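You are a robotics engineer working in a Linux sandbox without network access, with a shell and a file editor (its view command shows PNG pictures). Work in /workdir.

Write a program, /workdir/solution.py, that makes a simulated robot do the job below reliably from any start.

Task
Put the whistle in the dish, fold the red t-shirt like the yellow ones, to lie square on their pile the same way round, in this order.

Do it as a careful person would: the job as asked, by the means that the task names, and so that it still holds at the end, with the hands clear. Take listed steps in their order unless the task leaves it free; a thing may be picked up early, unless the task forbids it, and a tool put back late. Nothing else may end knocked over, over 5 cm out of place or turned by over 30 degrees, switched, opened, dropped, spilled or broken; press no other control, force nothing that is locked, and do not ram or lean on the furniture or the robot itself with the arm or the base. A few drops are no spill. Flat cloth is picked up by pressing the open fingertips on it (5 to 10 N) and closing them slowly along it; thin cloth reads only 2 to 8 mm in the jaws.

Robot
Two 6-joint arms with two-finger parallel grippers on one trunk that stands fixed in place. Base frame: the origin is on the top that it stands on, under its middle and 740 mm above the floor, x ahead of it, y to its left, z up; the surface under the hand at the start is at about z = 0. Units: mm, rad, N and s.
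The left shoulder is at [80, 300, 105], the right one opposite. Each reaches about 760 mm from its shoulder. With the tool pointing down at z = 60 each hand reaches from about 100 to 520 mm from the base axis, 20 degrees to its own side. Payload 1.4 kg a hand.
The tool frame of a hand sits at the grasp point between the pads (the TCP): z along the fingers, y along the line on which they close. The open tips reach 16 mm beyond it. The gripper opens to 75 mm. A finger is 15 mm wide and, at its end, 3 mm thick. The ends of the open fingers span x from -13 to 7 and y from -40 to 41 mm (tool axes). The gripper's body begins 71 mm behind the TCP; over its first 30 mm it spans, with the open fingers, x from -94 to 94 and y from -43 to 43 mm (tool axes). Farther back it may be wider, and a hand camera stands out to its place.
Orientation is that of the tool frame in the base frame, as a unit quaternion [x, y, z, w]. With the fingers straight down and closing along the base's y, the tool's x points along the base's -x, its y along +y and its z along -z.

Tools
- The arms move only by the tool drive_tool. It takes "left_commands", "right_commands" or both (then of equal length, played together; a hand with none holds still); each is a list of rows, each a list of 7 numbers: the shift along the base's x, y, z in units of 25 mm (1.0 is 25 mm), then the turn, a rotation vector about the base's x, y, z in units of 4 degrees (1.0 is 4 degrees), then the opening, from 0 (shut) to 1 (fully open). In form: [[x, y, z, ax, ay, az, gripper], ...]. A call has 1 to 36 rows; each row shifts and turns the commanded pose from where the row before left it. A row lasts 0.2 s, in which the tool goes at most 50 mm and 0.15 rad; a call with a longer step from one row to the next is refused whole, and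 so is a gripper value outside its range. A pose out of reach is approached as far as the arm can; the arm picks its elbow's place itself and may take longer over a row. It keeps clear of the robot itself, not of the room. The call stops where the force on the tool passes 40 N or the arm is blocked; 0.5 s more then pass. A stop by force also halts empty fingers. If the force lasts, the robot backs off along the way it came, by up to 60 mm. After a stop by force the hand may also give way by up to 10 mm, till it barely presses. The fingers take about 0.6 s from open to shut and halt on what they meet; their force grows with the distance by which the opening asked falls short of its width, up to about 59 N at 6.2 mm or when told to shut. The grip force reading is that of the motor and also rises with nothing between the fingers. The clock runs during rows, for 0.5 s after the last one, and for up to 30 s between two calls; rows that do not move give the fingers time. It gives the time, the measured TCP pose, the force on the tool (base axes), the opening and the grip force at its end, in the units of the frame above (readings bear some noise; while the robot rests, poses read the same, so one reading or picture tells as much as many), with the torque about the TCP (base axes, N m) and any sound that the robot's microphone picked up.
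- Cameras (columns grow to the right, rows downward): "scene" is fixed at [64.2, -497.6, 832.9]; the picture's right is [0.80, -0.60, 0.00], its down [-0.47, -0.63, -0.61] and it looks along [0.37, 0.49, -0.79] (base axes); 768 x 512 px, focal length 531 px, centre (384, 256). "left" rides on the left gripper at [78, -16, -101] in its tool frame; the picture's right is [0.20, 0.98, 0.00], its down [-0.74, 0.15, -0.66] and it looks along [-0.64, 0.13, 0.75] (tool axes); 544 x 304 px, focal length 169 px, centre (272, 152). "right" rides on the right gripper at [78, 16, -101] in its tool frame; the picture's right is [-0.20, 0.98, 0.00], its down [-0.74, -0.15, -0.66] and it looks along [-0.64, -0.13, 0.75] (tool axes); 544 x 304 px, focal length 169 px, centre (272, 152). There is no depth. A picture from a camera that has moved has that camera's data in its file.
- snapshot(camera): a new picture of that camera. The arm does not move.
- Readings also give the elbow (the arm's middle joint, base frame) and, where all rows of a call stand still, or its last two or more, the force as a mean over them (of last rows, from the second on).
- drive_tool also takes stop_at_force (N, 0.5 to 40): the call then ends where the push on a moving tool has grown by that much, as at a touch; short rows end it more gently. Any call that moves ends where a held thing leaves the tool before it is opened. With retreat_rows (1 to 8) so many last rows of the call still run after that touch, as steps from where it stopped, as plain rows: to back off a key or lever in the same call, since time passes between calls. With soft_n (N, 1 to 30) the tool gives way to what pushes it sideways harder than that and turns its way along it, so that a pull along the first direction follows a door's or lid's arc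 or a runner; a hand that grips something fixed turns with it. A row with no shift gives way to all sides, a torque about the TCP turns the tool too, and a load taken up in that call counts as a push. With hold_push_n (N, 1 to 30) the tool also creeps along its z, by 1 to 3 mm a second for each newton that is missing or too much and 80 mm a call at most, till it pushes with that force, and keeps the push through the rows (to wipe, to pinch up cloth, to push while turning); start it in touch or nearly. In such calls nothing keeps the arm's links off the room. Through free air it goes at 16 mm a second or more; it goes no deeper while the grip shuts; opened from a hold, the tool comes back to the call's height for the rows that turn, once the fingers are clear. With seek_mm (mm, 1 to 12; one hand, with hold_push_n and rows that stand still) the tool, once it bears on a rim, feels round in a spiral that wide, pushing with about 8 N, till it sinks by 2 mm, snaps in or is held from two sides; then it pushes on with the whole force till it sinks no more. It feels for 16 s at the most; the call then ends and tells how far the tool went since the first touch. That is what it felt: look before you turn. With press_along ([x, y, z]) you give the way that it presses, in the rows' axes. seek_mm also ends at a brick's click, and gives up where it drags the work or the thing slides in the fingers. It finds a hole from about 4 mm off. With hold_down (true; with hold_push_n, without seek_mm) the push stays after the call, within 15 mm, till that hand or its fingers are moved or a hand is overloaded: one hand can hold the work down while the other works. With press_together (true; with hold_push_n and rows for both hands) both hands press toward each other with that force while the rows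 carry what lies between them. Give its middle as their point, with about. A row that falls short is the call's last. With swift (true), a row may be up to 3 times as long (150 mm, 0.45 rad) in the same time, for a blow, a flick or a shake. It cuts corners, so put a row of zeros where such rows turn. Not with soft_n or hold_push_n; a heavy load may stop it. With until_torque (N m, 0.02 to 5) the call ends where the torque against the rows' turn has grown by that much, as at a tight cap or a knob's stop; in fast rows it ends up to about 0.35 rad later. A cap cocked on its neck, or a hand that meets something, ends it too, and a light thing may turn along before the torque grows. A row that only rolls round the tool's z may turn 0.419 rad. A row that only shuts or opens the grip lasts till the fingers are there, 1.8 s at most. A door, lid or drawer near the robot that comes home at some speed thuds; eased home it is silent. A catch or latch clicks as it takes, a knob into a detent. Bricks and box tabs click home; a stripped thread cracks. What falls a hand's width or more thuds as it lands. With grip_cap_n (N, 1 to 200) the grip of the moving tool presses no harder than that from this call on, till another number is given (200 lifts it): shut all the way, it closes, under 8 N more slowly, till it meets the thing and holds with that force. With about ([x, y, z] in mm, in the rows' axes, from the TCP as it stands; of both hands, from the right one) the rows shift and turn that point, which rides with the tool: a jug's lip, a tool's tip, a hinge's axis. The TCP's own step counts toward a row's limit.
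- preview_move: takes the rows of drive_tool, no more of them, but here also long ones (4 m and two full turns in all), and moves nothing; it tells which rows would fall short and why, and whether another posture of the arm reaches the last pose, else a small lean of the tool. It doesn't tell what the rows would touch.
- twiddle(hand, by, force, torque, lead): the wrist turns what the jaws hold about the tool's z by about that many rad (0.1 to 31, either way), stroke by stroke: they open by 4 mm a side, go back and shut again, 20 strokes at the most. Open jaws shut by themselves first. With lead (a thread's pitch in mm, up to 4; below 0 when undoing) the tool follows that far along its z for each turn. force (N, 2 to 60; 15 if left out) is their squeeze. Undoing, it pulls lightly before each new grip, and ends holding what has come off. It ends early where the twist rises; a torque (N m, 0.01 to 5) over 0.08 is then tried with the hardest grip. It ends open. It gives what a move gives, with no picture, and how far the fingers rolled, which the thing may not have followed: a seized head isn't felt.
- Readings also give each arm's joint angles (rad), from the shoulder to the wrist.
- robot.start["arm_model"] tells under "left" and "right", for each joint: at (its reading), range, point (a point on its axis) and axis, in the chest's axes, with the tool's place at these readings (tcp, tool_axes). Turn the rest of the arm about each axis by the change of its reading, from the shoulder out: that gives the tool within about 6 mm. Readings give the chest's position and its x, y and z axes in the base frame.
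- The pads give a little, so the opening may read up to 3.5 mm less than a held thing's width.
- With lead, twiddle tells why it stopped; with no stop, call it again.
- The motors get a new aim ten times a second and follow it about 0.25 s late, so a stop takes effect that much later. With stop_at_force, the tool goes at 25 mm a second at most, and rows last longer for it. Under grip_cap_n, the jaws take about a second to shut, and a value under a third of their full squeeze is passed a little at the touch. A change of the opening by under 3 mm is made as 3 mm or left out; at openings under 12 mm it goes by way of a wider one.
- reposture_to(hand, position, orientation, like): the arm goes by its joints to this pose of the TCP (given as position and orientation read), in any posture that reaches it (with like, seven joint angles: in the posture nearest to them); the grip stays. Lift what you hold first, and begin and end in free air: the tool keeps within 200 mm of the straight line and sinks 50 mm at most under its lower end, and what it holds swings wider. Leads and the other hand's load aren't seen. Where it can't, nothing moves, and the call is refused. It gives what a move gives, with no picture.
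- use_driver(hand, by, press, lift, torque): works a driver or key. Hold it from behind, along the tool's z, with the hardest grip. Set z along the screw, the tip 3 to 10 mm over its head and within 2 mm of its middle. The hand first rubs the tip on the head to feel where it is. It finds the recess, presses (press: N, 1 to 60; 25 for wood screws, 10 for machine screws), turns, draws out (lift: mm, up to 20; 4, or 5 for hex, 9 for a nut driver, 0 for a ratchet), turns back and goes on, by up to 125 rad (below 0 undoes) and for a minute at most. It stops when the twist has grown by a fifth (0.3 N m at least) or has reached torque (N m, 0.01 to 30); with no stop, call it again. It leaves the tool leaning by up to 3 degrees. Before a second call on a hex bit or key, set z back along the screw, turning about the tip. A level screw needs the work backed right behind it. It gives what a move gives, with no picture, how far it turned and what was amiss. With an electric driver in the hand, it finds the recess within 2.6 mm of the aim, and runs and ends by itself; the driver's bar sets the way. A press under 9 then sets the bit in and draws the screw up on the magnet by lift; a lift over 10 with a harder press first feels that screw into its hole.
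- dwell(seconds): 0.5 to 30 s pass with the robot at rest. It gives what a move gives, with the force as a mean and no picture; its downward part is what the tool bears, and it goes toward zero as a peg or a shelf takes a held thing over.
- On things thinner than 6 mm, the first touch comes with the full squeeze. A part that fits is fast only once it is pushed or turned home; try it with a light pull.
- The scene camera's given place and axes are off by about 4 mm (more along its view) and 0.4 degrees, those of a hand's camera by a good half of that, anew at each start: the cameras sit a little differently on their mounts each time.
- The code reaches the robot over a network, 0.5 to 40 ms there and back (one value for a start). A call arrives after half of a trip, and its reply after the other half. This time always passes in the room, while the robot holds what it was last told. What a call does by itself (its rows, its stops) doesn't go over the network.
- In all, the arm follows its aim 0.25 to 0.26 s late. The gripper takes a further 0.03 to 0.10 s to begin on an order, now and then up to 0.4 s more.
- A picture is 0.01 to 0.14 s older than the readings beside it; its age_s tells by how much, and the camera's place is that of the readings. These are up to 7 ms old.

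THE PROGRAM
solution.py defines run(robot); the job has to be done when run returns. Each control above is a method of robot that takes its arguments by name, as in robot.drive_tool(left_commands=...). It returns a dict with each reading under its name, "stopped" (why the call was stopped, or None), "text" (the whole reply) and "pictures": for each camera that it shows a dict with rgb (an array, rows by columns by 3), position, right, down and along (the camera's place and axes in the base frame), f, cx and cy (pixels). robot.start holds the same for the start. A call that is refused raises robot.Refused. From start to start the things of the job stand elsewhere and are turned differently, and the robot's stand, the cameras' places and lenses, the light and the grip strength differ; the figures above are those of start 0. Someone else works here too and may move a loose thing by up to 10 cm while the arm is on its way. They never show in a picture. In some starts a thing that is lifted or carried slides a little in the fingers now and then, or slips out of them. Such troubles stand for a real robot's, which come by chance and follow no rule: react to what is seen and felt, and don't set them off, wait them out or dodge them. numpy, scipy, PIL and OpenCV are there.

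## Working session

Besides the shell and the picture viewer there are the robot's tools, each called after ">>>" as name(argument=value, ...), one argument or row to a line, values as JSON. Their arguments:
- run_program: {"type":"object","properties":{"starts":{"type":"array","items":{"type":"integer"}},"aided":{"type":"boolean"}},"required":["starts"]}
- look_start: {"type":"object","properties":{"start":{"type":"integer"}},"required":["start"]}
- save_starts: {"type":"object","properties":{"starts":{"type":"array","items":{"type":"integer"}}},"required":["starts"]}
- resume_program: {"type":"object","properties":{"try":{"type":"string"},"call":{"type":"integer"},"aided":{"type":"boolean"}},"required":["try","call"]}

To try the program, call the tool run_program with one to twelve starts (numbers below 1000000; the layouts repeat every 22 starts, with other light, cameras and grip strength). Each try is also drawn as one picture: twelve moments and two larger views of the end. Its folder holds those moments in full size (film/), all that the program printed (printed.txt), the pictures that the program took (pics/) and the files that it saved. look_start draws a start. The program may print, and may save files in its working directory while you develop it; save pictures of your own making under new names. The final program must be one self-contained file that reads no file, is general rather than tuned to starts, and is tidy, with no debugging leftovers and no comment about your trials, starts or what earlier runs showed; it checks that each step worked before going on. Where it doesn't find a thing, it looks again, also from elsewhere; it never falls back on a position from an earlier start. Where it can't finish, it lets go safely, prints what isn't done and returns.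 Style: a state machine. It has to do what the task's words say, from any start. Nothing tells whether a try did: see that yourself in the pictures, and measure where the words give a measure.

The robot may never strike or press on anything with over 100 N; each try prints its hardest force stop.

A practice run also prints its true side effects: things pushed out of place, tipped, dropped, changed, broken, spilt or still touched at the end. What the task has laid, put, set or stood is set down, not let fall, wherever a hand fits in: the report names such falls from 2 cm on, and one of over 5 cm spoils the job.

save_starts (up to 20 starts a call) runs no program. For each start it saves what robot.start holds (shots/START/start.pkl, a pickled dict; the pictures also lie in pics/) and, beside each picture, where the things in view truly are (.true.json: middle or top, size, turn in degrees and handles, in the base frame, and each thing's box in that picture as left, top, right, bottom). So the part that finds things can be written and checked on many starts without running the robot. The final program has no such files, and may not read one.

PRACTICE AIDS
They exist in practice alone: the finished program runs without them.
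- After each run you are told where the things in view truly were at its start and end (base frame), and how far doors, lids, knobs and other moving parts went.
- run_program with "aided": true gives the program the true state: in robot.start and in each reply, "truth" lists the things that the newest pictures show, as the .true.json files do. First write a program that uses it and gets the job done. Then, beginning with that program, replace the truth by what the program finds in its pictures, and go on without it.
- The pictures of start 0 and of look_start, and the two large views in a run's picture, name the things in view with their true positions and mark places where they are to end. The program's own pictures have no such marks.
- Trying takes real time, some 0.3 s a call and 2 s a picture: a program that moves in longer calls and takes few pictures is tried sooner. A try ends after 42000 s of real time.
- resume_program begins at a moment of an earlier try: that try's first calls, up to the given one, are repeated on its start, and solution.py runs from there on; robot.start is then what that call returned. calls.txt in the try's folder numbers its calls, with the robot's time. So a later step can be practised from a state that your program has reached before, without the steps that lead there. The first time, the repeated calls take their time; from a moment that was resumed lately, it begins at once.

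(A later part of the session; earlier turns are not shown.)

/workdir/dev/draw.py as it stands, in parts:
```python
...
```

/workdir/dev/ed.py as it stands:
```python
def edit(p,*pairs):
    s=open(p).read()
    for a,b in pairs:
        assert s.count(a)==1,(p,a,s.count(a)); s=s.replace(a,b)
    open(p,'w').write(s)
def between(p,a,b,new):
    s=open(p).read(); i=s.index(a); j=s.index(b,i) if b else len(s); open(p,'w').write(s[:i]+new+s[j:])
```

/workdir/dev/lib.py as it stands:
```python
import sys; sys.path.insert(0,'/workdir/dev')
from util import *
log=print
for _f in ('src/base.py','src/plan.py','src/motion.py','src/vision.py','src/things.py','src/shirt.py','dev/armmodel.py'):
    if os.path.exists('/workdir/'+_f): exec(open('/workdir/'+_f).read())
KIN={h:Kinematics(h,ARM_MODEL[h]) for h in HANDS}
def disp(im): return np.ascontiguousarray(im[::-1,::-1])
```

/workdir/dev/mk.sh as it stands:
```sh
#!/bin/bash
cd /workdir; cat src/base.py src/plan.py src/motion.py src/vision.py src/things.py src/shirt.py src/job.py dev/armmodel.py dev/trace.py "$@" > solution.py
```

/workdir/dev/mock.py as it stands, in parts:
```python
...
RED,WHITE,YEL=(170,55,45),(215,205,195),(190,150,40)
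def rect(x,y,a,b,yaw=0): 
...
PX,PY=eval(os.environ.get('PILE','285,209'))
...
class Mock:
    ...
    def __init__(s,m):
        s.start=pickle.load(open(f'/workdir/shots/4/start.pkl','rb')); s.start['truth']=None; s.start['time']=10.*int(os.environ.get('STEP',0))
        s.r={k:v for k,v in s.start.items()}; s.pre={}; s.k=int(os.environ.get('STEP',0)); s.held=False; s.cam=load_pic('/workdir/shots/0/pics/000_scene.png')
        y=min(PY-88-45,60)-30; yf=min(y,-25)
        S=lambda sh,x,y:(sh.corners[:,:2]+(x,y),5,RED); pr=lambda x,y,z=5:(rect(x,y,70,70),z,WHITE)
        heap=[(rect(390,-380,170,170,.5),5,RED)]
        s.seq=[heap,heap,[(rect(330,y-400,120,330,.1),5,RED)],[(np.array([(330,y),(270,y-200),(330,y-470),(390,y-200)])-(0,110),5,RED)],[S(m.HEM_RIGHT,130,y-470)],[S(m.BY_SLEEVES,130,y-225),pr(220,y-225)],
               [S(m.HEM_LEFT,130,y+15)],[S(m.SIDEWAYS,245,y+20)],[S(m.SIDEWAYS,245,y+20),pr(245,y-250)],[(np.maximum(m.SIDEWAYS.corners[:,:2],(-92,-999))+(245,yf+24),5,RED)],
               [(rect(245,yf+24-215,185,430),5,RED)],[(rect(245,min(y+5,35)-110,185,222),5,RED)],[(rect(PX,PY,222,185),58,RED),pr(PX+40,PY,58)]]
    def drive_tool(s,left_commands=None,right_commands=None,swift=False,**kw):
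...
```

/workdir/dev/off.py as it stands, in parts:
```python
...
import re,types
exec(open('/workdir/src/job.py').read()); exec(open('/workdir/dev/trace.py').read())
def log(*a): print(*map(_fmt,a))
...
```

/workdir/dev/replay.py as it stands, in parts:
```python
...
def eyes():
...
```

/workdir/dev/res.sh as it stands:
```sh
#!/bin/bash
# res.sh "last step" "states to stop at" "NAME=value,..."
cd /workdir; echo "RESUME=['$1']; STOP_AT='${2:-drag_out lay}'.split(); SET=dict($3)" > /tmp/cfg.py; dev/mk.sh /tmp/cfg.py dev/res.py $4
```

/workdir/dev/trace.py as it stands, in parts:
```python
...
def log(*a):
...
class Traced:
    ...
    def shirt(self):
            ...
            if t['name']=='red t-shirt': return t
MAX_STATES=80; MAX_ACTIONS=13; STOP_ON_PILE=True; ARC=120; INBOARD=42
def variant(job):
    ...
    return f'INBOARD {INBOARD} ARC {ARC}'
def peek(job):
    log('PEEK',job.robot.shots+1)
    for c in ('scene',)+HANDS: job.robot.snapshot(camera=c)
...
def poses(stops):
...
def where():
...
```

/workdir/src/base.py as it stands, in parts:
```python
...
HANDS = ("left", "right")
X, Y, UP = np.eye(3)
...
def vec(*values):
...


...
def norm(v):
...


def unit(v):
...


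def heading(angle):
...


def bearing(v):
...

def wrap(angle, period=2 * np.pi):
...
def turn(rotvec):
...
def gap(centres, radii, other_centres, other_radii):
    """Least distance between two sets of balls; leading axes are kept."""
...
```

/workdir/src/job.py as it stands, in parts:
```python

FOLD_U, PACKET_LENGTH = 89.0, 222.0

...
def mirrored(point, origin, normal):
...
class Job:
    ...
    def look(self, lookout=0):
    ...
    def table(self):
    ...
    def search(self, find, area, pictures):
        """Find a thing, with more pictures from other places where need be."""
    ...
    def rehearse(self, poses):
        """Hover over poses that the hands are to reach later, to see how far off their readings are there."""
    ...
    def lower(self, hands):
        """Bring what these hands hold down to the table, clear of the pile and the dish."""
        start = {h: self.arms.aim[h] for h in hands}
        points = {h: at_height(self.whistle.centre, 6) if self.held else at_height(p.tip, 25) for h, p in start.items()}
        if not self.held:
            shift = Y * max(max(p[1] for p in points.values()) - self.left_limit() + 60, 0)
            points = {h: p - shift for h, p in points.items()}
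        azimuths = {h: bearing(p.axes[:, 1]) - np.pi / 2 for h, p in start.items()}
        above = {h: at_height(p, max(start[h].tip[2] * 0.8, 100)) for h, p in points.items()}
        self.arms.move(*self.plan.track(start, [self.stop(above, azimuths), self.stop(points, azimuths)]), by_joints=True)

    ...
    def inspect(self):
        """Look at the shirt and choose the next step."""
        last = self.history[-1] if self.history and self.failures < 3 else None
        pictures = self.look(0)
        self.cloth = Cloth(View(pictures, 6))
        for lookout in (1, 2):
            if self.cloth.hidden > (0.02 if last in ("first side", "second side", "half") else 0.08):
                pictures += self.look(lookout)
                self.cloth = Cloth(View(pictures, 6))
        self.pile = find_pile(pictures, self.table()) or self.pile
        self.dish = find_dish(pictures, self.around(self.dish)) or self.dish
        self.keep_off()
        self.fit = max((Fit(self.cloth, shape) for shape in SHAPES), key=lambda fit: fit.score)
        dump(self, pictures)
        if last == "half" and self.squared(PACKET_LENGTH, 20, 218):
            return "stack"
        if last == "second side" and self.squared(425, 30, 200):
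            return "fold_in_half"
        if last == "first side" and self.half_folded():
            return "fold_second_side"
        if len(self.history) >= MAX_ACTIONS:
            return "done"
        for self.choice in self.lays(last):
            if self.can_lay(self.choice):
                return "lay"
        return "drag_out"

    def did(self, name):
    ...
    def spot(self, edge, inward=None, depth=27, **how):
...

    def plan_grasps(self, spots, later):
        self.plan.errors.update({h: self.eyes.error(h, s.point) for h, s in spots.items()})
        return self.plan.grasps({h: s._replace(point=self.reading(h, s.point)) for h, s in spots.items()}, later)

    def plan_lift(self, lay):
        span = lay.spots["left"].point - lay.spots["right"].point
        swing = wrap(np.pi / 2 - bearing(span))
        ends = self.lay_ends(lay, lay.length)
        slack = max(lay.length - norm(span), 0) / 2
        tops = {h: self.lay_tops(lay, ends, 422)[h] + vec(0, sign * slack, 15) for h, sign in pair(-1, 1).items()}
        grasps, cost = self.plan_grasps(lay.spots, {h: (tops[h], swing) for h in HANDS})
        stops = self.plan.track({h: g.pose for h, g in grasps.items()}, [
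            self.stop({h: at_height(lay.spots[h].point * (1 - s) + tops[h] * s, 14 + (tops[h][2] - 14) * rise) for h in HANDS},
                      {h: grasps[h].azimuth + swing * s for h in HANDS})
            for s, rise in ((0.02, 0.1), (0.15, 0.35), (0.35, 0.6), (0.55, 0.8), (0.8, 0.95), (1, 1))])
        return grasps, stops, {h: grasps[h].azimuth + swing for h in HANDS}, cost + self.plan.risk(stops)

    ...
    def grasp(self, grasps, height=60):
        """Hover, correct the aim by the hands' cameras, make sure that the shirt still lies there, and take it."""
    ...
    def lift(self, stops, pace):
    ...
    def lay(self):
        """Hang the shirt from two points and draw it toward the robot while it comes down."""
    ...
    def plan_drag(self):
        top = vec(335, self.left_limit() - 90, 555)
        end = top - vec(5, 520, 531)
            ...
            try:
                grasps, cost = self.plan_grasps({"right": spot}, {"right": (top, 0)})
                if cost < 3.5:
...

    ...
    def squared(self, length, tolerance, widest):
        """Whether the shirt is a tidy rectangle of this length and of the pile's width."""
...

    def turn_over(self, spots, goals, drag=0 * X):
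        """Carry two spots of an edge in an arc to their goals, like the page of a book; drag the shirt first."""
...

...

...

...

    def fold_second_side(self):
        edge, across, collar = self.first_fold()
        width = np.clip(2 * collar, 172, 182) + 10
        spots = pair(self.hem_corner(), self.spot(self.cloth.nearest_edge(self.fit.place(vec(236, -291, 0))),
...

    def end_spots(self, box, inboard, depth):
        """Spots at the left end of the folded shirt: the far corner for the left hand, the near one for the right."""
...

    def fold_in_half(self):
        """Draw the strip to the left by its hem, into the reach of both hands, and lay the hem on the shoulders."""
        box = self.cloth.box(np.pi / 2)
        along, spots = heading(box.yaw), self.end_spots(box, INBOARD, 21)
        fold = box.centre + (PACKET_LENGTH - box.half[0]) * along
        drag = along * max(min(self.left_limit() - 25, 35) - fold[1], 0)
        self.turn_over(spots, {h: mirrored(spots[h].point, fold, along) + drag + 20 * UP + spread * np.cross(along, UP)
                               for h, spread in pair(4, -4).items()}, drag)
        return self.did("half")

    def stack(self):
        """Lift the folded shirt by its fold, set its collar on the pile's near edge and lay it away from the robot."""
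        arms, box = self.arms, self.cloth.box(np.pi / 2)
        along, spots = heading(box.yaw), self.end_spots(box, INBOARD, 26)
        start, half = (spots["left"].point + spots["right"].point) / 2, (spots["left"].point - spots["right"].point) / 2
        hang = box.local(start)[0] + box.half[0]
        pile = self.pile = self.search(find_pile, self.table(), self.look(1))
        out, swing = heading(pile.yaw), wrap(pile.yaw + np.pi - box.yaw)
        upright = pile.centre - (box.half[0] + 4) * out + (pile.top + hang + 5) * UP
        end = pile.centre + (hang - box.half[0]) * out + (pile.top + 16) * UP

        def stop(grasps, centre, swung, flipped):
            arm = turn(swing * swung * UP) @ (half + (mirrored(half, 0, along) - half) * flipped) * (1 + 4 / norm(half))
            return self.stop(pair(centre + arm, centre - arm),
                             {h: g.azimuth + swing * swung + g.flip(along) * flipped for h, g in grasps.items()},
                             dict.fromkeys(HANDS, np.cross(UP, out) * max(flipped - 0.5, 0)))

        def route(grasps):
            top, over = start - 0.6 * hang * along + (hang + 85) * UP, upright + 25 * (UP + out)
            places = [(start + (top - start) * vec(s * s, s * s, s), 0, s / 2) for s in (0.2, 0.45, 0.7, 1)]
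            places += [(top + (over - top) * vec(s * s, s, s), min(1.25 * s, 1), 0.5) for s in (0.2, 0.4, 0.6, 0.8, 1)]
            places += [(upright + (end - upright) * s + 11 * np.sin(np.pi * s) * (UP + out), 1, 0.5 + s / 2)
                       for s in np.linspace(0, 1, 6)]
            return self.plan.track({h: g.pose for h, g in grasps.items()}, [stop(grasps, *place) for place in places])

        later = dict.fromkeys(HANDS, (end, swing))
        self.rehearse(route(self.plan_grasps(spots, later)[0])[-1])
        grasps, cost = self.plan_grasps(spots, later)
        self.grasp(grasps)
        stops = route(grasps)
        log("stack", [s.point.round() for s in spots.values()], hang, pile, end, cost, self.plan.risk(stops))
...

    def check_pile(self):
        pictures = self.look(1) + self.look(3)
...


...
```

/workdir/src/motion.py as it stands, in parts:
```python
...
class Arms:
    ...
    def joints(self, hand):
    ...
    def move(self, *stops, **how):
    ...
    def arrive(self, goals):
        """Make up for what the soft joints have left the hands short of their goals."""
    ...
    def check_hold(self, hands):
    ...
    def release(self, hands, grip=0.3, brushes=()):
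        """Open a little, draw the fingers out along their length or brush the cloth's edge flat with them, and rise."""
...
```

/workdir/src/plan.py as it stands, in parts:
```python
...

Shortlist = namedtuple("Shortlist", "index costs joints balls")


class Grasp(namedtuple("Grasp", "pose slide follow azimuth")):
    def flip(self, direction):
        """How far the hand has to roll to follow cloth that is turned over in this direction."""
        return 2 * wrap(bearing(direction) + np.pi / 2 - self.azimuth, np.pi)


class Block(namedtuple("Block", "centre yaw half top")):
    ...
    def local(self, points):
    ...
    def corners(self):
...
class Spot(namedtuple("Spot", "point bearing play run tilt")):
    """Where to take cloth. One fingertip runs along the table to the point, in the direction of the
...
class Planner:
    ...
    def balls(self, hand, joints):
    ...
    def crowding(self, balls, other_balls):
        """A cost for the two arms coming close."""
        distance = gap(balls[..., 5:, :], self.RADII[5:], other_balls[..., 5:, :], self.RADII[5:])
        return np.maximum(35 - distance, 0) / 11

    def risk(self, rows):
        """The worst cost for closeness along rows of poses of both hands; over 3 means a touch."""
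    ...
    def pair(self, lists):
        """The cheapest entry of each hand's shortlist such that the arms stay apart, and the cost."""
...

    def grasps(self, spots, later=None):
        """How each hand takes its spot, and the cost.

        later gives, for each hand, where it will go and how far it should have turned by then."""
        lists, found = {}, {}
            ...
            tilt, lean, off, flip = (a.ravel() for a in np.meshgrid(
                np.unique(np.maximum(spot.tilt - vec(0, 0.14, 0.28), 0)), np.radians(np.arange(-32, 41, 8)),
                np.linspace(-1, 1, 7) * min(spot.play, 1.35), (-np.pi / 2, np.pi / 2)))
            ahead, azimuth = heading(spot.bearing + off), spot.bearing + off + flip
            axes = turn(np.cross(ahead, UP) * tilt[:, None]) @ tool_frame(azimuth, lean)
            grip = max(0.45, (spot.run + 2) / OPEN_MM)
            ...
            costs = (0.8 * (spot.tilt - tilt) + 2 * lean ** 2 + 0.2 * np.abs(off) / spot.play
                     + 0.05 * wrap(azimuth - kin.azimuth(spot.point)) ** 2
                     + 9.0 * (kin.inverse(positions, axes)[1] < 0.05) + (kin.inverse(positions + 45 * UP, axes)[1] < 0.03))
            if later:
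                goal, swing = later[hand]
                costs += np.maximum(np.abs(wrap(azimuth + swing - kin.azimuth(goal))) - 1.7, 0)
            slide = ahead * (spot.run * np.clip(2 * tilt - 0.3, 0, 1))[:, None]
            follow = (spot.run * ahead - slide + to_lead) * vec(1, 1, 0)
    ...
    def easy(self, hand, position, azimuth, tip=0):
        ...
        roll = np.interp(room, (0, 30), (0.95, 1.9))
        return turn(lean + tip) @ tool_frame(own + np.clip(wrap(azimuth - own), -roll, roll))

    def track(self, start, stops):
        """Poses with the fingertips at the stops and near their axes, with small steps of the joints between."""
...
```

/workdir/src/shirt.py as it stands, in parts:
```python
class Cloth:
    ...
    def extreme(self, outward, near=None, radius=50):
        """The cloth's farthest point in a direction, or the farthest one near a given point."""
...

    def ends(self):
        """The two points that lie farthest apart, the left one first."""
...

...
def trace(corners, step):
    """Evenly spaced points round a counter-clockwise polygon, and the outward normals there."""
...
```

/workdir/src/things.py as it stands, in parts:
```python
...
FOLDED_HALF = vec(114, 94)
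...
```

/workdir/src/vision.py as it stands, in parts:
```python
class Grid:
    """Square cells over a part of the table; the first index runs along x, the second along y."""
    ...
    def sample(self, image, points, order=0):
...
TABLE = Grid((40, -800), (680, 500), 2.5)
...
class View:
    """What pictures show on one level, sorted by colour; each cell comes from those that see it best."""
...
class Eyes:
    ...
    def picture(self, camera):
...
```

View /workdir/dev/m0.png

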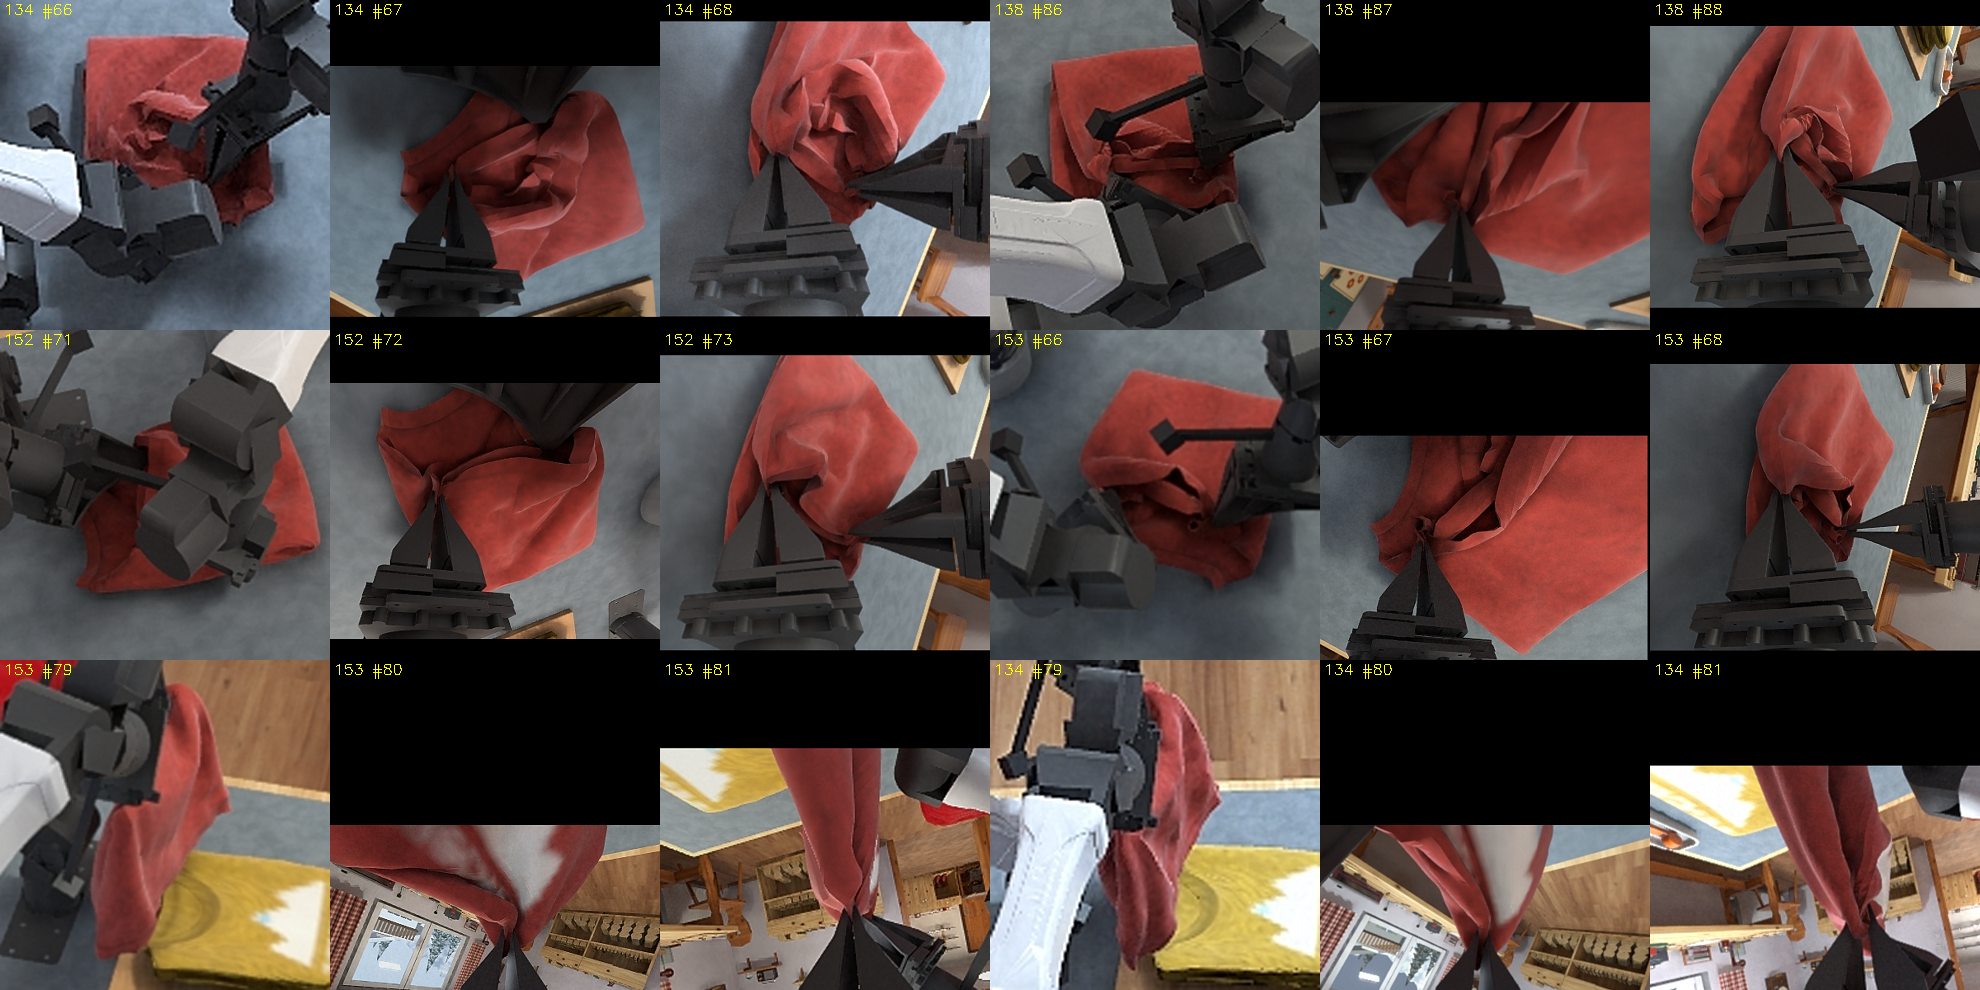

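```bash
cd /workdir && export PYTHONDONTWRITEBYTECODE=1 && PYTHONPATH=dev python3 - <<'E'
from ed import *
edit('src/plan.py',
('''class Grasp(namedtuple("Grasp", "pose slide follow azimuth")):
    def flip(self, direction):
        """How far the hand has to roll to follow cloth that is turned over in this direction."""
        return 2 * wrap(bearing(direction) + np.pi / 2 - self.azimuth, np.pi)
''','''def flip_roll(azimuth, direction):
    """How far a hand has to roll to follow cloth that is turned over in this direction."""
    return 2 * wrap(bearing(direction) + np.pi / 2 - azimuth, np.pi)
'''),
('''Shortlist = namedtuple("Shortlist", "index costs joints balls")
''','''Shortlist = namedtuple("Shortlist", "index costs joints balls")
Grasp = namedtuple("Grasp", "pose slide follow azimuth")
'''),
('''    def grasps(self, spots, later=None):
        """How each hand takes its spot, and the cost.

        later gives, for each hand, where it will go and how far it should have turned by then."""''',
'''    def grasps(self, spots, goals, swing=0.0, over=None):
        """How each hand takes its spot, and the cost. On the hands' way to their goals the cloth is to
        swing round the vertical by so much and, if over gives a direction, to be turned over."""'''),
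('''            ahead, azimuth = heading(spot.bearing + off), spot.bearing + off + flip
''','''            own = kin.azimuth(spot.point)
            ahead, azimuth = heading(spot.bearing + off), own + wrap(spot.bearing + off + flip - own)
            last = azimuth + swing + (0 if over is None else flip_roll(azimuth, over))
'''),
('''                     + 0.05 * wrap(azimuth - kin.azimuth(spot.point)) ** 2
''','''                     + 0.05 * (azimuth - own) ** 2 + np.clip(np.abs(last - kin.azimuth(goals[hand])) - 1.7, 0, 1.5)
'''),
('''            if later:
                goal, swing = later[hand]
                costs += np.maximum(np.abs(wrap(azimuth + swing - kin.azimuth(goal))) - 1.7, 0)
''',''),
("np.clip(wrap(azimuth - own), -roll, roll)","np.clip(azimuth - own, -roll, roll)"))
edit('src/job.py',
("azimuths = {h: bearing(p.axes[:, 1]) - np.pi / 2 for h, p in start.items()}","azimuths = {h: self.arms.joints(h)[0] - self.arms.joints(h)[5] for h in hands}"),
("def plan_grasps(self, spots, later):","def plan_grasps(self, spots, *later):"),
("for h, s in spots.items()}, later)","for h, s in spots.items()}, *later)"),
("self.plan_grasps(lay.spots, {h: (tops[h], swing) for h in HANDS})","self.plan_grasps(lay.spots, tops, swing)"),
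('{"right": (top, 0)}','{"right": top}'),
("FOLD_U, PACKET_LENGTH = 89.0, 222.0","FOLD_U = 87.0"),
("self.squared(PACKET_LENGTH, 20, 218)","self.squared(214, 22, 218)"),
("self.squared(425, 30, 200)","self.squared(425, 30, 203)"),
("np.clip(2 * collar, 172, 182) + 10","np.clip(2 * collar, 168, 176) + 8"),
)
between('src/job.py','    def turn_over(','    def fold_second_side','''    def dragged(self, drag):
        """How far the shirt's trailing end has truly come in a drag by about so much."""
        view, way = View([self.eyes.picture("scene")], 6), unit(drag)
        tail = (np.abs(self.cloth.depth) < 25) & ((TABLE.points - self.cloth.extreme(-way)) @ way < 70)
        misses = Grid((-20, -45), (21, 46), 2.5).points.reshape(-1, 3)
        seen = TABLE.sample(view.seen * np.where(view.red, 1, -1), TABLE.points[tail] + drag + misses[:, None])
        agreement = (seen * np.where(self.cloth.mask[tail], 1, -1)).sum(axis=1) / (np.abs(seen).sum(axis=1) + 200)
        log("dragged", drag, misses[(agreement - norm(misses) / 800).argmax()], agreement.max(), np.abs(seen).mean())
        return drag + misses[(agreement - norm(misses) / 800).argmax()]

    def turn_over(self, spots, goals, drag=0 * X):
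        """Carry two spots of an edge in an arc to their goals, like the page of a book; drag the shirt first."""
        onward = unit(sum(goals[h] - s.point for h, s in spots.items()) * vec(1, 1, 0))
        spans = {h: (goals[h] - s.point) @ onward for h, s in spots.items()}

        def stop(grasps, angle, shift):
            share = np.interp(angle, (0.6, 2.6), (0, 1))
            return self.stop({h: goals[h] + shift - span * onward * (1 + np.cos(angle)) / 2
                              + min(0.45 * span, 150) * np.sin(angle) * UP for h, span in spans.items()},
                             {h: g.azimuth + share * flip_roll(g.azimuth, onward) for h, g in grasps.items()},
                             dict.fromkeys(HANDS, 0.85 * share * np.cross(UP, onward)))

        def route(grasps, moved):
            pull, steps = drag + 16 * unit(drag), int(np.ceil(norm(drag) / 45))
            places = [(0.6, min(k / steps, 1) * pull) for k in range(steps + 2)] if steps else [(0.6, drag)]
            places += [(0.6 + (np.pi - 0.6) * s, pull + (moved - pull) * s) for s in np.linspace(0, 1, 9)[1:]]
            return self.plan.track({h: g.pose for h, g in grasps.items()}, [stop(grasps, *place) for place in places])

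        later = ({h: p + drag for h, p in goals.items()}, 0.0, onward)
        self.rehearse(route(self.plan_grasps(spots, *later)[0], drag)[-1])
        grasps, cost = self.plan_grasps(spots, *later)
        self.grasp(grasps)
        stops = route(grasps, drag)
        log("turn", [s.point.round() for s in spots.values()], goals, drag, cost, self.plan.risk(stops))
        poses([{h: g.pose for h, g in grasps.items()}] + stops)
        self.lift(stops[:-8] if drag.any() else stops, (35, 0.2))
        if drag.any():
            stops = route(grasps, self.dragged(drag))
            peek(self)
            self.arms.move(*stops[-8:], pace=(35, 0.2), by_joints=True)
            self.arms.check_hold(HANDS)
        self.arms.arrive(stops[-1])
        peek(self)
        self.arms.release(HANDS, brushes=dict.fromkeys(HANDS, onward))

''')
between('src/job.py','    def end_spots(','    def check_pile','''    def fold_in_half(self):
        """Draw the strip to the left by its hem, into the reach of both hands, and lay the hem on the shoulders."""
        box = self.cloth.box(np.pi / 2)
        along, sides = heading(box.yaw), pair(heading(box.yaw - np.pi / 2), heading(box.yaw + np.pi / 2))
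        spots = {h: Spot(self.cloth.inside_corner(along, side, 22, 21), bearing(-along - 0.2 * side), 0.25, 44.0, 0.28)
                 for h, side in sides.items()}
        goals = {h: box.centre - (box.half[0] - 12) * along + (box.half[1] - SPREAD) * side + 20 * UP for h, side in sides.items()}
        self.turn_over(spots, goals, along * max(min(self.pile.corners()[:, 1].min() - 38, 110) - box.centre[1], 0))
        return self.did("half")

    def stack(self):
        """Lift the folded shirt by shoulders and hem, set its fold on the pile's far edge and lay it toward the robot."""
        arms, box = self.arms, self.cloth.box(np.pi / 2)
        along, sides = heading(box.yaw), pair(heading(box.yaw - np.pi / 2), heading(box.yaw + np.pi / 2))
        spots = {h: Spot(self.cloth.inside_corner(-along, side, DEPTH, 25), bearing(along - side), 0.55, 56.0, 0.28)
                 for h, side in sides.items()}
        start, half = (spots["left"].point + spots["right"].point) / 2, (spots["left"].point - spots["right"].point) / 2
        hang = box.half[0] - box.local(start)[0] + 6
        pile = self.pile = self.search(find_pile, self.table(), self.look(1))
        out, swing = heading(pile.yaw), wrap(pile.yaw + np.pi - box.yaw)
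        upright = pile.centre + (FOLDED_HALF[0] + 6) * out + (pile.top + hang + 8) * UP
        end = pile.centre + (box.half[0] + 5 - hang) * out + (pile.top + 16) * UP

        def stop(grasps, centre, swung, flipped):
            arm = turn(swing * swung * UP) @ (half + (mirrored(half, 0, along) - half) * flipped) * (1 + PART / norm(half))
            return self.stop(pair(centre + arm, centre - arm),
                             {h: g.azimuth + swing * swung + flip_roll(g.azimuth, along) * flipped for h, g in grasps.items()},
                             dict.fromkeys(HANDS, np.cross(out, UP) * max(flipped - 0.5, 0)))

        def route(grasps):
            top, over = start + 0.7 * hang * along + (hang + 85) * UP, upright + 25 * (UP + out)
            places = [(start + (top - start) * vec(s * s, s * s, s), 0, s / 2) for s in (0.2, 0.45, 0.7, 1)]
            places += [(top + (over - top) * s, min(1.25 * s, 1), 0.5) for s in (0.2, 0.4, 0.6, 0.8, 1)]
            places += [(upright + (end - upright) * s + 11 * np.sin(np.pi * s) * (UP - out), 1, 0.5 + s / 2)
                       for s in np.linspace(0, 1, 6)]
            return self.plan.track({h: g.pose for h, g in grasps.items()}, [stop(grasps, *place) for place in places])

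        later = ({h: end + turn(swing * UP) @ side * norm(half) for h, side in sides.items()}, swing, along)
        self.rehearse(route(self.plan_grasps(spots, *later)[0])[-1])
        grasps, cost = self.plan_grasps(spots, *later)
        self.grasp(grasps)
        stops = route(grasps)
        log("stack", [s.point.round() for s in spots.values()], hang, pile, end, cost, self.plan.risk(stops))
        poses([{h: g.pose for h, g in grasps.items()}] + stops)
        peek(self)
        self.lift(stops[:9], (35, 0.2))
        peek(self)
        arms.move(*stops[9:], pace=(28, 0.2), by_joints=True)
        arms.check_hold(HANDS)
        arms.arrive(stops[-1])
        peek(self)
        arms.release(HANDS)
        self.did("stack")
        return "check_pile"

''')
edit('src/shirt.py',('''    def ends(self):''','''    def inside_corner(self, end, side, from_end, from_side):
        """The point so far inside the cloth from the edges that face these two directions."""
        reach, offset = self.points @ end, self.points @ side
        across = offset[np.abs(reach - reach.max() + 50) < 10].max() - from_side
        return across * side + (reach[np.abs(offset - across - 5) < 5].max() - from_end) * end

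    def ends(self):'''))
between('dev/trace.py','MAX_STATES=80','def peek','''MAX_STATES=80; MAX_ACTIONS=13; STOP_ON_PILE=True; SPREAD=10; DEPTH=30; PART=13
def variant(job): return ''
''')
E
dev/res.sh "second side" "" ""; for p in 255,109 281,125 285,209 305,284; do echo $p; PILE=$p STEP=10 python3 dev/mock.py; grep -E -A1 '^turn|^stack|dragged|TROU' /tmp/mock/log.txt | grep -v '^\[\|^--\|PEEK'| cut -c1-200; done; grep 'LOOK' runs/043_start{153,135,134,152}/log.txt | grep second
```

```text
255,109
MOCK step 10 call 18: arms 40 (row 9/10) pile 68 self 10
MOCK step 10 call 21: arms 48 (row 0/5) pile 68 self 10
MOCK step 10 call 22: arms 57 (row 8/8) pile 74 self 10
MOCK step 10 call 33: arms 25 (row 18/18) pile 62 self 10
MOCK unreachable left [ 340. -236.   38.] [-1.    1.27  0.24  1.1   0.48  0.67]
MOCK unreachable left [ 340. -236.   31.] [-1.    1.24  0.34  1.04  0.48  0.67]
MOCK unreachable left [ 340. -236.   24.] [-1.    1.2   0.44  0.97  0.48  0.67]
MOCK step 11 call 53: arms 50 (row 0/6) pile 46 self -3
MOCK step 11 call 54: arms 41 (row 16/17) pile 50 self -1
turn [[316,-52,0],[174,-50,-0]] {left:[328,-448,20] right:[162,-448,20]} [0.00,213,0] 1.75 0.93
      l [325,-33,11] z[-0.20,-0.20,-1] y[0.40,0.90,-0.30] r [165,-31,4] z[0.40,0.20,-0.90] y[-0.40,0.90,0]
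dragged [0.00,213,0] [0,0,0] 0.36 0.89
stack [[312,-240,0],[178,-240,-0]] 199 <256,100 0d 220x198> [174,100,66] 11.92 0
      l [338,-246,4] z[-0.10,-0.60,-0.80] y[1,-0.20,0] r [158,-259,12] z[0.10,0.30,-1] y[0.70,0.70,0.30]
281,125
MOCK step 10 call 33: arms 28 (row 15/19) pile 37 self 12
MOCK step 11 call 52: arms 67 (row 0/5) pile 65 self -3
MOCK step 11 call 53: arms 40 (row 16/17) pile 65 self -1
MOCK step 11 call 58: arms 22 (row 1/24) pile 78 self 20
turn [[316,-34,0],[174,-35,-0]] {left:[328,-434,20] right:[162,-434,20]} [0.00,212,0] 2.21 0.16
      l [324,-16,7] z[-0.20,-0.10,-1] y[0.40,0.90,-0.10] r [165,-17,4] z[0.60,0.30,-0.80] y[-0.40,0.90,0]
dragged [0.00,212,0] [0,-15,0] 0.33 0.84
stack [[312,-225,0],[178,-225,-0]] 199 <281,116 0d 220x200> [199,116,66] 3.06 0.63
      l [338,-231,4] z[-0.10,-0.60,-0.80] y[1,-0.20,0] r [159,-244,12] z[0.10,0.30,-1] y[0.70,0.70,0.30]
285,209
MOCK step 10 call 27: arms 22 (row 15/15) pile 75 self 79
MOCK step 10 call 32: arms 22 (row 0/17) pile 74 self 25
turn [[316,-24,0],[174,-22,-0]] {left:[328,-418,20] right:[162,-418,20]} [0.00,290,0] 1.37 0.37
      l [326,-6,11] z[0.10,-0.40,-0.90] y[0.40,0.90,-0.30] r [173,-2,4] z[0.10,0,-1] y[0,-1,0]
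dragged [0.00,290,0] [0,0,0] 0.35 0.89
stack [[312,-157,0],[178,-155,-0]] 198 <284,204 0d 225x195> [201,204,66] 1.70 0
      l [334,-172,4] z[-0.30,-0.40,-0.80] y[-0.80,0.60,-0] r [158,-174,12] z[0.20,0.20,-1] y[0.70,0.70,0.30]
305,284
MOCK step 10 call 27: arms 0 (row 17/17) pile 73 self 78
MOCK step 10 call 32: arms 0 (row 0/17) pile 73 self 41
turn [[316,-24,0],[174,-22,-0]] {left:[328,-418,20] right:[162,-418,20]} [0.00,326,0] 1.29 0
      l [326,-6,11] z[0.10,-0.40,-0.90] y[0.40,0.90,-0.30] r [173,-2,4] z[0.10,0,-1] y[0,-1,0]
dragged [0.00,326,0] [0,0,0] 0.34 0.87
stack [[312,-157,0],[178,-155,-0]] 198 <304,281 0d 225x190> [222,281,66] 1.70 0
      l [334,-172,4] z[-0.30,-0.40,-0.80] y[-0.80,0.60,-0] r [158,-174,12] z[0.20,0.20,-1] y[0.70,0.70,0.30]
runs/043_start153/log.txt:LOOK 9 call 153 [second side] sideways 0.16 area 75712 print 0 hidden 0.00 trust [1,1,1]
runs/043_start135/log.txt:LOOK 11 call 233 [second side] sideways 0.20 area 78225 print 0 hidden 0.06 trust [1,1,1,1,1,1,1,1,1]
runs/043_start134/log.txt:LOOK 9 call 154 [second side] hem left 0.06 area 75831 print 0 hidden 0.00 trust [1,1,1]
runs/043_start152/log.txt:LOOK 10 call 173 [second side] hem left 0.06 area 75806 print 0 hidden 0.00 trust [1,1,1]
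```

```bash
cd /workdir && export PYTHONDONTWRITEBYTECODE=1 && PYTHONPATH=dev python3 - <<'E'
from ed import *
edit('src/plan.py',("distance = gap(balls[..., 5:, :], self.RADII[5:], other_balls[..., 5:, :], self.RADII[5:])","distance = gap(balls[..., 2:, :], self.RADII[2:], other_balls[..., 2:, :], self.RADII[2:])"),
("np.radians(np.arange(-32, 41, 8))","np.radians(np.arange(-32, 49, 8))"))
edit('src/job.py',("min() - 38, 110)","min() - 38, 80)"))
edit('dev/mock.py',("[(rect(245,yf+24-215,185,430),5,RED)],[(rect(245,min(y+5,35)-110,185,222),5,RED)]","[(rect(240,yf+24-215,178,425,-.06),5,RED)],[(rect(250,min(PY-88-38,80)-105,188,212,-.06),5,RED)]"))
E
dev/res.sh "second side" "" ""; for p in 255,109 281,125 285,209 305,284; do echo $p; PILE=$p STEP=10 python3 dev/mock.py; grep -E -A1 '^turn|^stack|TROU' /tmp/mock/log.txt | grep -v '^\[\|^--\|PEEK'| cut -c1-200; done; grep -A16 ^stack /tmp/mock/log.txt | cut -c1-140; sed -n '150,156p' runs/043_start153/calls.txt | cut -c1-100
```

```text
255,109
MOCK step 11 call 53: arms 63 (row 0/5) pile 60 self -6
MOCK step 11 call 54: arms 44 (row 16/17) pile 54 self -4
turn [[320,-59,0],[182,-50,-0]] {left:[308,-451,20] right:[149,-442,20]} [12.34,213,0] 1.80 0.30
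      l [330,-41,11] z[-0.10,-0.20,-1] y[0.50,0.80,-0.30] r [175,-31,4] z[0.60,0.20,-0.80] y[-0.40,0.90,-0]
stack [[315,-202,0],[176,-195,-0]] 189 <256,100 0d 220x198> [179,100,66] 2.93 0.33
      l [339,-210,4] z[-0.20,-0.60,-0.80] y[1,-0.30,0] r [156,-214,12] z[0.20,0.20,-1] y[0.70,0.60,0.30]
281,125
MOCK step 10 call 36: arms 34 (row 4/8) pile 76 self 6
MOCK step 11 call 52: arms 63 (row 0/5) pile 65 self 4
MOCK step 11 call 53: arms 59 (row 16/17) pile 65 self 5
turn [[320,-44,0],[183,-35,-0]] {left:[307,-435,20] right:[148,-425,20]} [12.93,212,0] 1.83 0.16
      l [330,-26,11] z[-0.10,-0.20,-1] y[0.50,0.80,-0.30] r [185,-15,4] z[-0,0,-1] y[-0.10,-1,0]
stack [[314,-185,0],[176,-178,-0]] 189 <281,116 0d 220x200> [204,116,66] 1.79 0.23
      l [338,-197,4] z[-0.20,-0.50,-0.80] y[-0.90,0.50,-0] r [156,-196,12] z[0.20,0.20,-1] y[0.70,0.60,0.30]
285,209
turn [[321,-29,0],[183,-22,-0]] {left:[308,-422,20] right:[148,-412,20]} [16.98,289,0] 1.15 0.08
      l [331,-11,11] z[-0,-0.30,-1] y[0.50,0.80,-0.30] r [183,-2,4] z[0.10,-0,-1] y[-0,-1,0]
stack [[315,-105,0],[176,-96,-0]] 188 <284,204 0d 225x195> [207,204,66] 0.73 0.62
      l [335,-121,4] z[-0.10,-0.10,-1] y[-0.80,0.60,-0] r [156,-114,12] z[0.30,0.10,-1] y[0.70,0.60,0.30]
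305,284
turn [[321,-29,0],[183,-22,-0]] {left:[308,-422,20] right:[148,-412,20]} [17.38,295,0] 1.14 0.12
      l [331,-11,11] z[-0,-0.30,-1] y[0.50,0.80,-0.30] r [183,-2,4] z[0.10,-0,-1] y[-0,-1,-0]
stack [[315,-105,0],[176,-96,-0]] 188 <304,281 0d 225x190> [227,281,66] 0.73 0
      l [335,-121,4] z[-0.10,-0.10,-1] y[-0.80,0.60,0] r [155,-114,12] z[0.30,0.10,-1] y[0.70,0.60,0.30]
stack [[315,-105,0],[176,-96,-0]] 188 <304,281 0d 225x190> [227,281,66] 0.73 0
      l [335,-121,4] z[-0.10,-0.10,-1] y[-0.80,0.60,0] r [155,-114,12] z[0.30,0.10,-1] y[0.70,0.60,0.30]
      l [328,-100,55] z[-0.10,-0.20,-1] y[-0.70,0.80,-0.10] r [163,-89,55] z[0.30,0.20,-0.90] y[0.60,0.70,0.30]
      l [329,-79,123] z[0,-0.20,-1] y[-0.50,0.90,-0.20] r [164,-68,123] z[0.30,0.30,-0.90] y[0.70,0.50,0.50]
      l [331,-41,191] z[0.10,-0.40,-0.90] y[-0.20,0.90,-0.40] r [167,-31,191] z[0.30,0.50,-0.80] y[0.60,0.60,0.60]
      l [336,26,273] z[0.30,-0.40,-0.90] y[-0.30,0.80,-0.50] r [171,36,273] z[0.30,0.70,-0.60] y[0.40,0.50,0.80]
      l [370,109,273] z[0.40,-0.30,-0.90] y[-0.30,0.90,-0.40] r [215,53,273] z[0.40,0.70,-0.60] y[-0,0.70,0.70]
      l [392,188,272] z[0.50,-0.20,-0.90] y[-0.60,0.70,-0.40] r [271,75,272] z[0.40,0.70,-0.60] y[-0.40,0.70,0.60]
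      l [404,257,272] z[0.50,-0.10,-0.90] y[-0.80,0.40,-0.50] r [338,106,272] z[0.40,0.70,-0.60] y[-0.70,0.70,0.30]
      l [410,314,272] z[0.50,0,-0.90] y[-0.90,0,-0.50] r [410,149,272] z[0.40,0.80,-0.50] y[-0.90,0.50,0.10]
      l [449,364,271] z[0.60,0.10,-0.80] y[-0.80,0.10,-0.60] r [449,199,271] z[0.40,0.80,-0.40] y[-0.90,0.30,-0.30]
      l [424,364,246] z[0.50,0.10,-0.90] y[-0.90,0,-0.50] r [424,199,246] z[0.40,0.80,-0.40] y[-0.90,0.20,-0.30]
      l [378,364,217] z[0.40,0.10,-0.90] y[-0.90,0.20,-0.40] r [378,199,217] z[0.40,0.70,-0.60] y[-0.90,0.10,-0.50]
      l [335,364,185] z[0.40,0,-0.90] y[-0.90,0.40,-0.30] r [335,199,185] z[0.30,0.70,-0.70] y[-0.90,-0.10,-0.40]
      l [296,364,149] z[0.30,0,-0.90] y[-0.80,0.60,-0.30] r [296,199,149] z[0.10,0.60,-0.80] y[-0.90,-0.30,-0.30]
      l [260,364,109] z[0.30,0.10,-1] y[-0.70,0.70,-0.20] r [260,199,109] z[0.10,0.50,-0.90] y[-0.90,-0.40,-0.30]
      l [227,364,66] z[0.10,0,-1] y[-0.60,0.80,-0] r [228,199,66] z[-0.10,0.30,-0.90] y[-0.80,-0.60,-0.10]
150 237.5 s drive_tool
151 237.5 s snapshot
152 237.5 s snapshot
153 238.1 s snapshot
154 242.3 s drive_tool
155 242.3 s snapshot
156 242.7 s snapshot
```

>>> resume_program(
  try="043_start153",
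  call=150,
  aided=true,
)

```text
start 153: the program ran to its end; ended at 330 s after 77 calls; force stops 0; side effects: none; picture: runs/044_start153/film.png
truly, at the start (base frame, mm): whistle middle [483.0, 165.0, 11.0], turned 97.0 degrees; dish top [510.0, 302.0, 4.0], turned 168.0 degrees; red t-shirt middle [359.0, -272.0, 28.0], its own corners (two of the hem, then the upper outer ends) [[376.0, -214.0, 36.0], [385.0, -271.0, 1.0], [338.0, -322.0, 1.0], [343.0, -165.0, 15.0]], the middle of its top edge [300.0, -259.0, 2.0], 20% lying open; folded yellow t-shirt middle [292.0, 282.0, 39.0], turned 92.0 degrees; folded yellow t-shirt middle [286.0, 284.0, 18.0], turned 91.0 degrees; laundry board middle [291.0, 284.0, 4.0], turned 92.0 degrees; dish middle [510.0, 302.0, 9.0], turned 168.0 degrees
truly, at the end (base frame, mm): whistle middle [523.0, 301.0, 15.0], turned -13.0 degrees; dish top [510.0, 302.0, 4.0], turned 168.0 degrees; red t-shirt middle [345.0, 235.0, 49.0], its own corners (two of the hem, then the upper outer ends) [[195.0, 197.0, 71.0], [223.0, 319.0, 64.0], [366.0, 172.0, 42.0], [399.0, 237.0, 56.0]], the middle of its top edge [437.0, 124.0, 2.0], 40% lying open; folded yellow t-shirt middle [292.0, 282.0, 39.0], turned 92.0 degrees
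Not done: the red t-shirt does not lie neatly folded on the pile.
```

```bash
cd /workdir && ls runs | tail -2
```

```text
043_start153
044_start153
```

```bash
cd /workdir && export PYTHONDONTWRITEBYTECODE=1 && cat dev/late.py | head -30; sed -n '/STATE inspect/,$p' runs/044_start153/log.txt | grep -v '^      l\|snap.*left\|snap.*right' | cut -c1-190
```

```text
"""late.py RUN 'regex' [starts]: crops round the cloth for looks whose last step matches"""
exec(open('/workdir/dev/lib.py').read()); exec(open('/workdir/dev/draw.py').read())
import re
ims=[]; R=int(os.environ.get('R',64)); sc=float(os.environ.get('SC',2)); RY=int(os.environ.get('RY',R))
for d in sorted(sum((glob.glob(f'/workdir/runs/{r}_start*') for r in sys.argv[1].split(',')),[])):
    if sys.argv[3:] and d.split('start')[-1] not in sys.argv[3:]: continue
    prev=None
    for f in sorted(glob.glob(d+'/look_*.pkl')):
        L=pickle.load(open(f,'rb')); last=(L['history'] or [''])[-1]
        same=prev==L['history']; prev=L['history']
        if (same and not os.environ.get('ALL')) or not re.search(sys.argv[2],last): continue
        c=np.float32(L['colours']); rg=c[...,0]-c[...,1]; gb=c[...,1]-c[...,2]; red=(rg-gb>.35)&(rg>.45)&(L['quality']>0)
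        m=blobs(TABLE.closed(TABLE.opened(red,3),15))[0]; P=TABLE.points[m]; ctr=(P.min(0)+P.max(0))/2
        im=disp(L['im'][...,::-1]); u,v=px(ctr)
        im=np.pad(im,((200,200),(200,200),(0,0)))[v+200-R:v+200+R,u+200-RY:u+200+RY]
        im=cv2.resize(im,None,fx=sc,fy=sc,interpolation=cv2.INTER_CUBIC)
        for t in L['truth'] or []:
            if t['name']=='red t-shirt' and not os.environ.get('NOT'):
                for k,p in enumerate(t['own_corners']+[t['neck']]): cv2.putText(im,'HHSSN'[k],np.int32((px(np.array(p))-(u-RY,v-R))*sc+(-3,3)).tolist(),0,.35,(255,255,255),1)
        cv2.putText(im,f"{d.split('/')[-1][:3]}/{d.split('start')[-1]}.{int(f[-6:-4])} {last}",(3,13),0,.45,(0,255,255),1); ims.append(im)
montage(ims,int(os.environ.get('COLS',5)),'/workdir/dev/m0.png')
STATE inspect
[14] w18 t246.4 | l [396, 202, 455] F[-1, 0, -2] w22.8 g0 | r [261, -548, 363] F[0, 2, -2] w23.2 g0 
[15] snap 11 scene {own_corners:[[228,-16,12],[292,-22,11],[201,-337,21],[271,-302,7]] neck:[240,-432,2] lies_open:0.51 top_z:35}
LOOK 1 call 17 [second side] sideways 0.16 area 75756 print 0 hidden 0.00 trust [1,1,1]
squared <248,-227 87d 421x179> [15.58,9.15] 0.98
STATE fold_in_half
[18] w28 t253.8 | l [326, -123, 80] F[1, -2, 0] w22.8 g0 | r [169, -125, 86] F[-2, 0, 1] w23.2 g0 
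  rehearse left 1 [-0.83,5.32,-0]
  rehearse right 1 [-6.76,7.22,-0]
[21] w33 t256.4 | l [332, -15, 99] F[0, 2, -2] w45.6 g0 | r [188, -26, 78] F[0, 2, 1] w46.0 g0 
  aim left [0,-1,0] wrong 0 4102
  aim right [-1,0,0] wrong 0 3569
[24] w47 t258.8 | l [333, -20, 28] F[0, 0, 0] w45.6 g0 | r [184, -27, 22] F[-1, 0, 3] w46.0 g0 
[25] w122 t263.2 | l [324, -36, 22] F[1, 2, 5] w2.4 g51 | r [188, -36, 21] F[-1, 1, 6] w4.0 g9 
turn [[321,-37,0],[184,-39,-0]] {left:[316,-429,20] right:[157,-420,20]} [16.89,306,0] 1.08 0.02
[26] w146 t264.7 | l [329, -68, 109] F[1, 0, 0] w2.4 g51 | r [175, -93, 116] F[0, 0, -2] w3.6 g8 
[27] w188 t268.2 | l [346, 243, 124] F[2, -1, 0] w2.0 g52 | r [196, 231, 127] F[1, 1, 1] w3.6 g8 
[28] snap 18 scene {own_corners:[[229,259,128],[313,249,123],[194,-23,21],[263,14,7]] neck:[236,-120,2] lies_open:0.47 top_z:135}
dragged [16.89,306,0] [-20,5,0] 0.87 1
PEEK 19
[29] snap 19 scene {own_corners:[[229,259,128],[313,249,123],[194,-23,21],[263,14,7]] neck:[236,-120,2] lies_open:0.47 top_z:135}
[32] w233 t273.2 | l [305, -126, 51] F[0, 0, 1] w2.0 g51 | r [155, -124, 42] F[-1, 1, 1] w3.6 g8 
[33] w243 t274.1 | l [307, -125, 37] F[0, 0, 0] w2.0 g51 | r [154, -124, 33] F[0, 0, 2] w3.6 g8 
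PEEK 22
[34] snap 22 scene {own_corners:[[182,-140,28],[282,-133,19],[193,-27,14],[263,14,6]] neck:[236,-123,2] lies_open:0.26 top_z:39}
[37] w301 t281.2 | l [307, -158, 84] F[2, -4, 1] w23.2 g0 | r [152, -161, 93] F[1, -1, -2] w22.8 g0 
STATE inspect
[38] w304 t285.4 | l [394, 202, 470] F[1, 1, 2] w23.2 g0 | r [250, -554, 369] F[1, 2, -3] w22.8 g0 
[39] snap 25 scene {own_corners:[[188,-144,15],[283,-140,5],[193,-26,15],[263,14,6]] neck:[236,-122,2] lies_open:0.28 top_z:39}
LOOK 2 call 41 [half] hem right 0.04 area 41350 print 0 hidden 0.00 trust [1,1,1]
squared <231,-28 89d 218x191> [6.45,4.99] 0.97
STATE stack
[42] w310 t289.1 | l [432, 333, 397] F[1, 0, 2] w23.2 g0 | r [360, -200, 329] F[1, -1, 1] w22.8 g0 
[43] snap 28 scene {own_corners:[[188,-144,15],[283,-140,5],[193,-26,15],[263,14,6]] neck:[236,-122,2] lies_open:0.28 top_z:39}
[46] w317 t293.8 | l [218, 354, 126] F[0, 0, 0] w23.2 g0 | r [224, 182, 118] F[0, 2, 1] w22.8 g0 
  rehearse left 1 [-1.60,-2.83,0]
  rehearse right 1 [-4.29,1.57,-0]
[49] w320 t297.2 | l [313, -122, 76] F[-1, 1, 0] w58.0 g0 | r [140, -132, 93] F[1, 1, 2] w57.6 g0 
  aim left [-0,2,0] wrong 0 3874
  aim right [-4,2,0] wrong 0 3586
[52] w338 t299.4 | l [317, -136, 29] F[0, 0, 2] w58.0 g0 | r [138, -132, 28] F[0, 0, 1] w57.6 g0 
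[53] w405 t303.9 | l [302, -126, 26] F[3, -2, 5] w3.2 g51 | r [158, -110, 18] F[-1, -1, 5] w3.2 g51 
stack [[295,-112,0],[160,-105,-0]] 195 <296,277 0d 220x187> [215,277,66] 0.79 0.01
PEEK 35
[54] snap 35 scene {own_corners:[[183,-144,12],[282,-149,5],[197,-30,14],[268,7,6]] neck:[235,-126,2] lies_open:0.27 top_z:38}
[57] w434 t305.2 | l [304, -100, 58] F[2, -2, 1] w3.2 g51 | r [151, -114, 73] F[0, 0, -2] w3.2 g51 
[58] w517 t310.7 | l [428, 349, 301] F[0, -2, 0] w3.2 g51 | r [435, 182, 290] F[-3, -3, -4] w2.8 g50 
PEEK 38
[59] snap 38 scene {own_corners:[[440,174,311],[461,325,280],[362,176,44],[408,233,67]] neck:[432,121,2] lies_open:0.22 top_z:316}
[62] w583 t314.1 | l [216, 355, 96] F[0, -1, 1] w2.8 g51 | r [224, 193, 96] F[1, 2, 1] w2.8 g51 
[63] w602 t315.0 | l [210, 358, 82] F[2, -2, 1] w2.8 g52 | r [223, 189, 74] F[1, 3, 1] w2.8 g51 
[64] w616 t315.7 | l [210, 359, 80] F[0, -2, 0] w2.8 g51 | r [224, 188, 76] F[1, 5, 1] w2.8 g51 
PEEK 41
[65] snap 41 scene {own_corners:[[212,228,104],[222,326,62],[366,172,44],[399,237,56]] neck:[437,124,2] lies_open:0.38 top_z:104}
[68] w654 t318.0 | l [205, 363, 159] F[0, -1, -1] w22.8 g0 | r [220, 159, 147] F[-1, -2, -1] w22.8 g0 
STATE check_pile
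[69] w661 t321.0 | l [434, 342, 391] F[-1, -1, -2] w22.8 g0 | r [362, -200, 327] F[-1, 1, -1] w22.8 g0 
[70] snap 44 scene {own_corners:[[195,197,71],[223,319,64],[366,172,42],[399,237,56]] neck:[437,124,2] lies_open:0.40 top_z:101}
[73] w667 t325.0 | l [382, 352, 416] F[0, 0, 1] w22.8 g0 | r [366, -348, 403] F[1, 1, 1] w22.8 g0 
[74] snap 47 scene {own_corners:[[195,197,71],[223,319,64],[366,172,42],[399,237,56]] neck:[437,124,2] lies_open:0.40 top_z:101}
ON PILE <335,223 -37d 345x206> <296,277 0d 220x187> [[125,-18.49],[-78,38],[47,-61],[0.63,146]] [22,18.09] 0.84 False
LOOK 3 call 76 [stack] hem right 0.04 area 63888 print 0 hidden 0.00 trust [1,1,1,1,1,1]
[77] w673 t329.5 | l [386, 199, 466] F[-1, -1, -3] w22.8 g0 | r [254, -558, 376] F[1, 1, -1] w22.8 g0 
```

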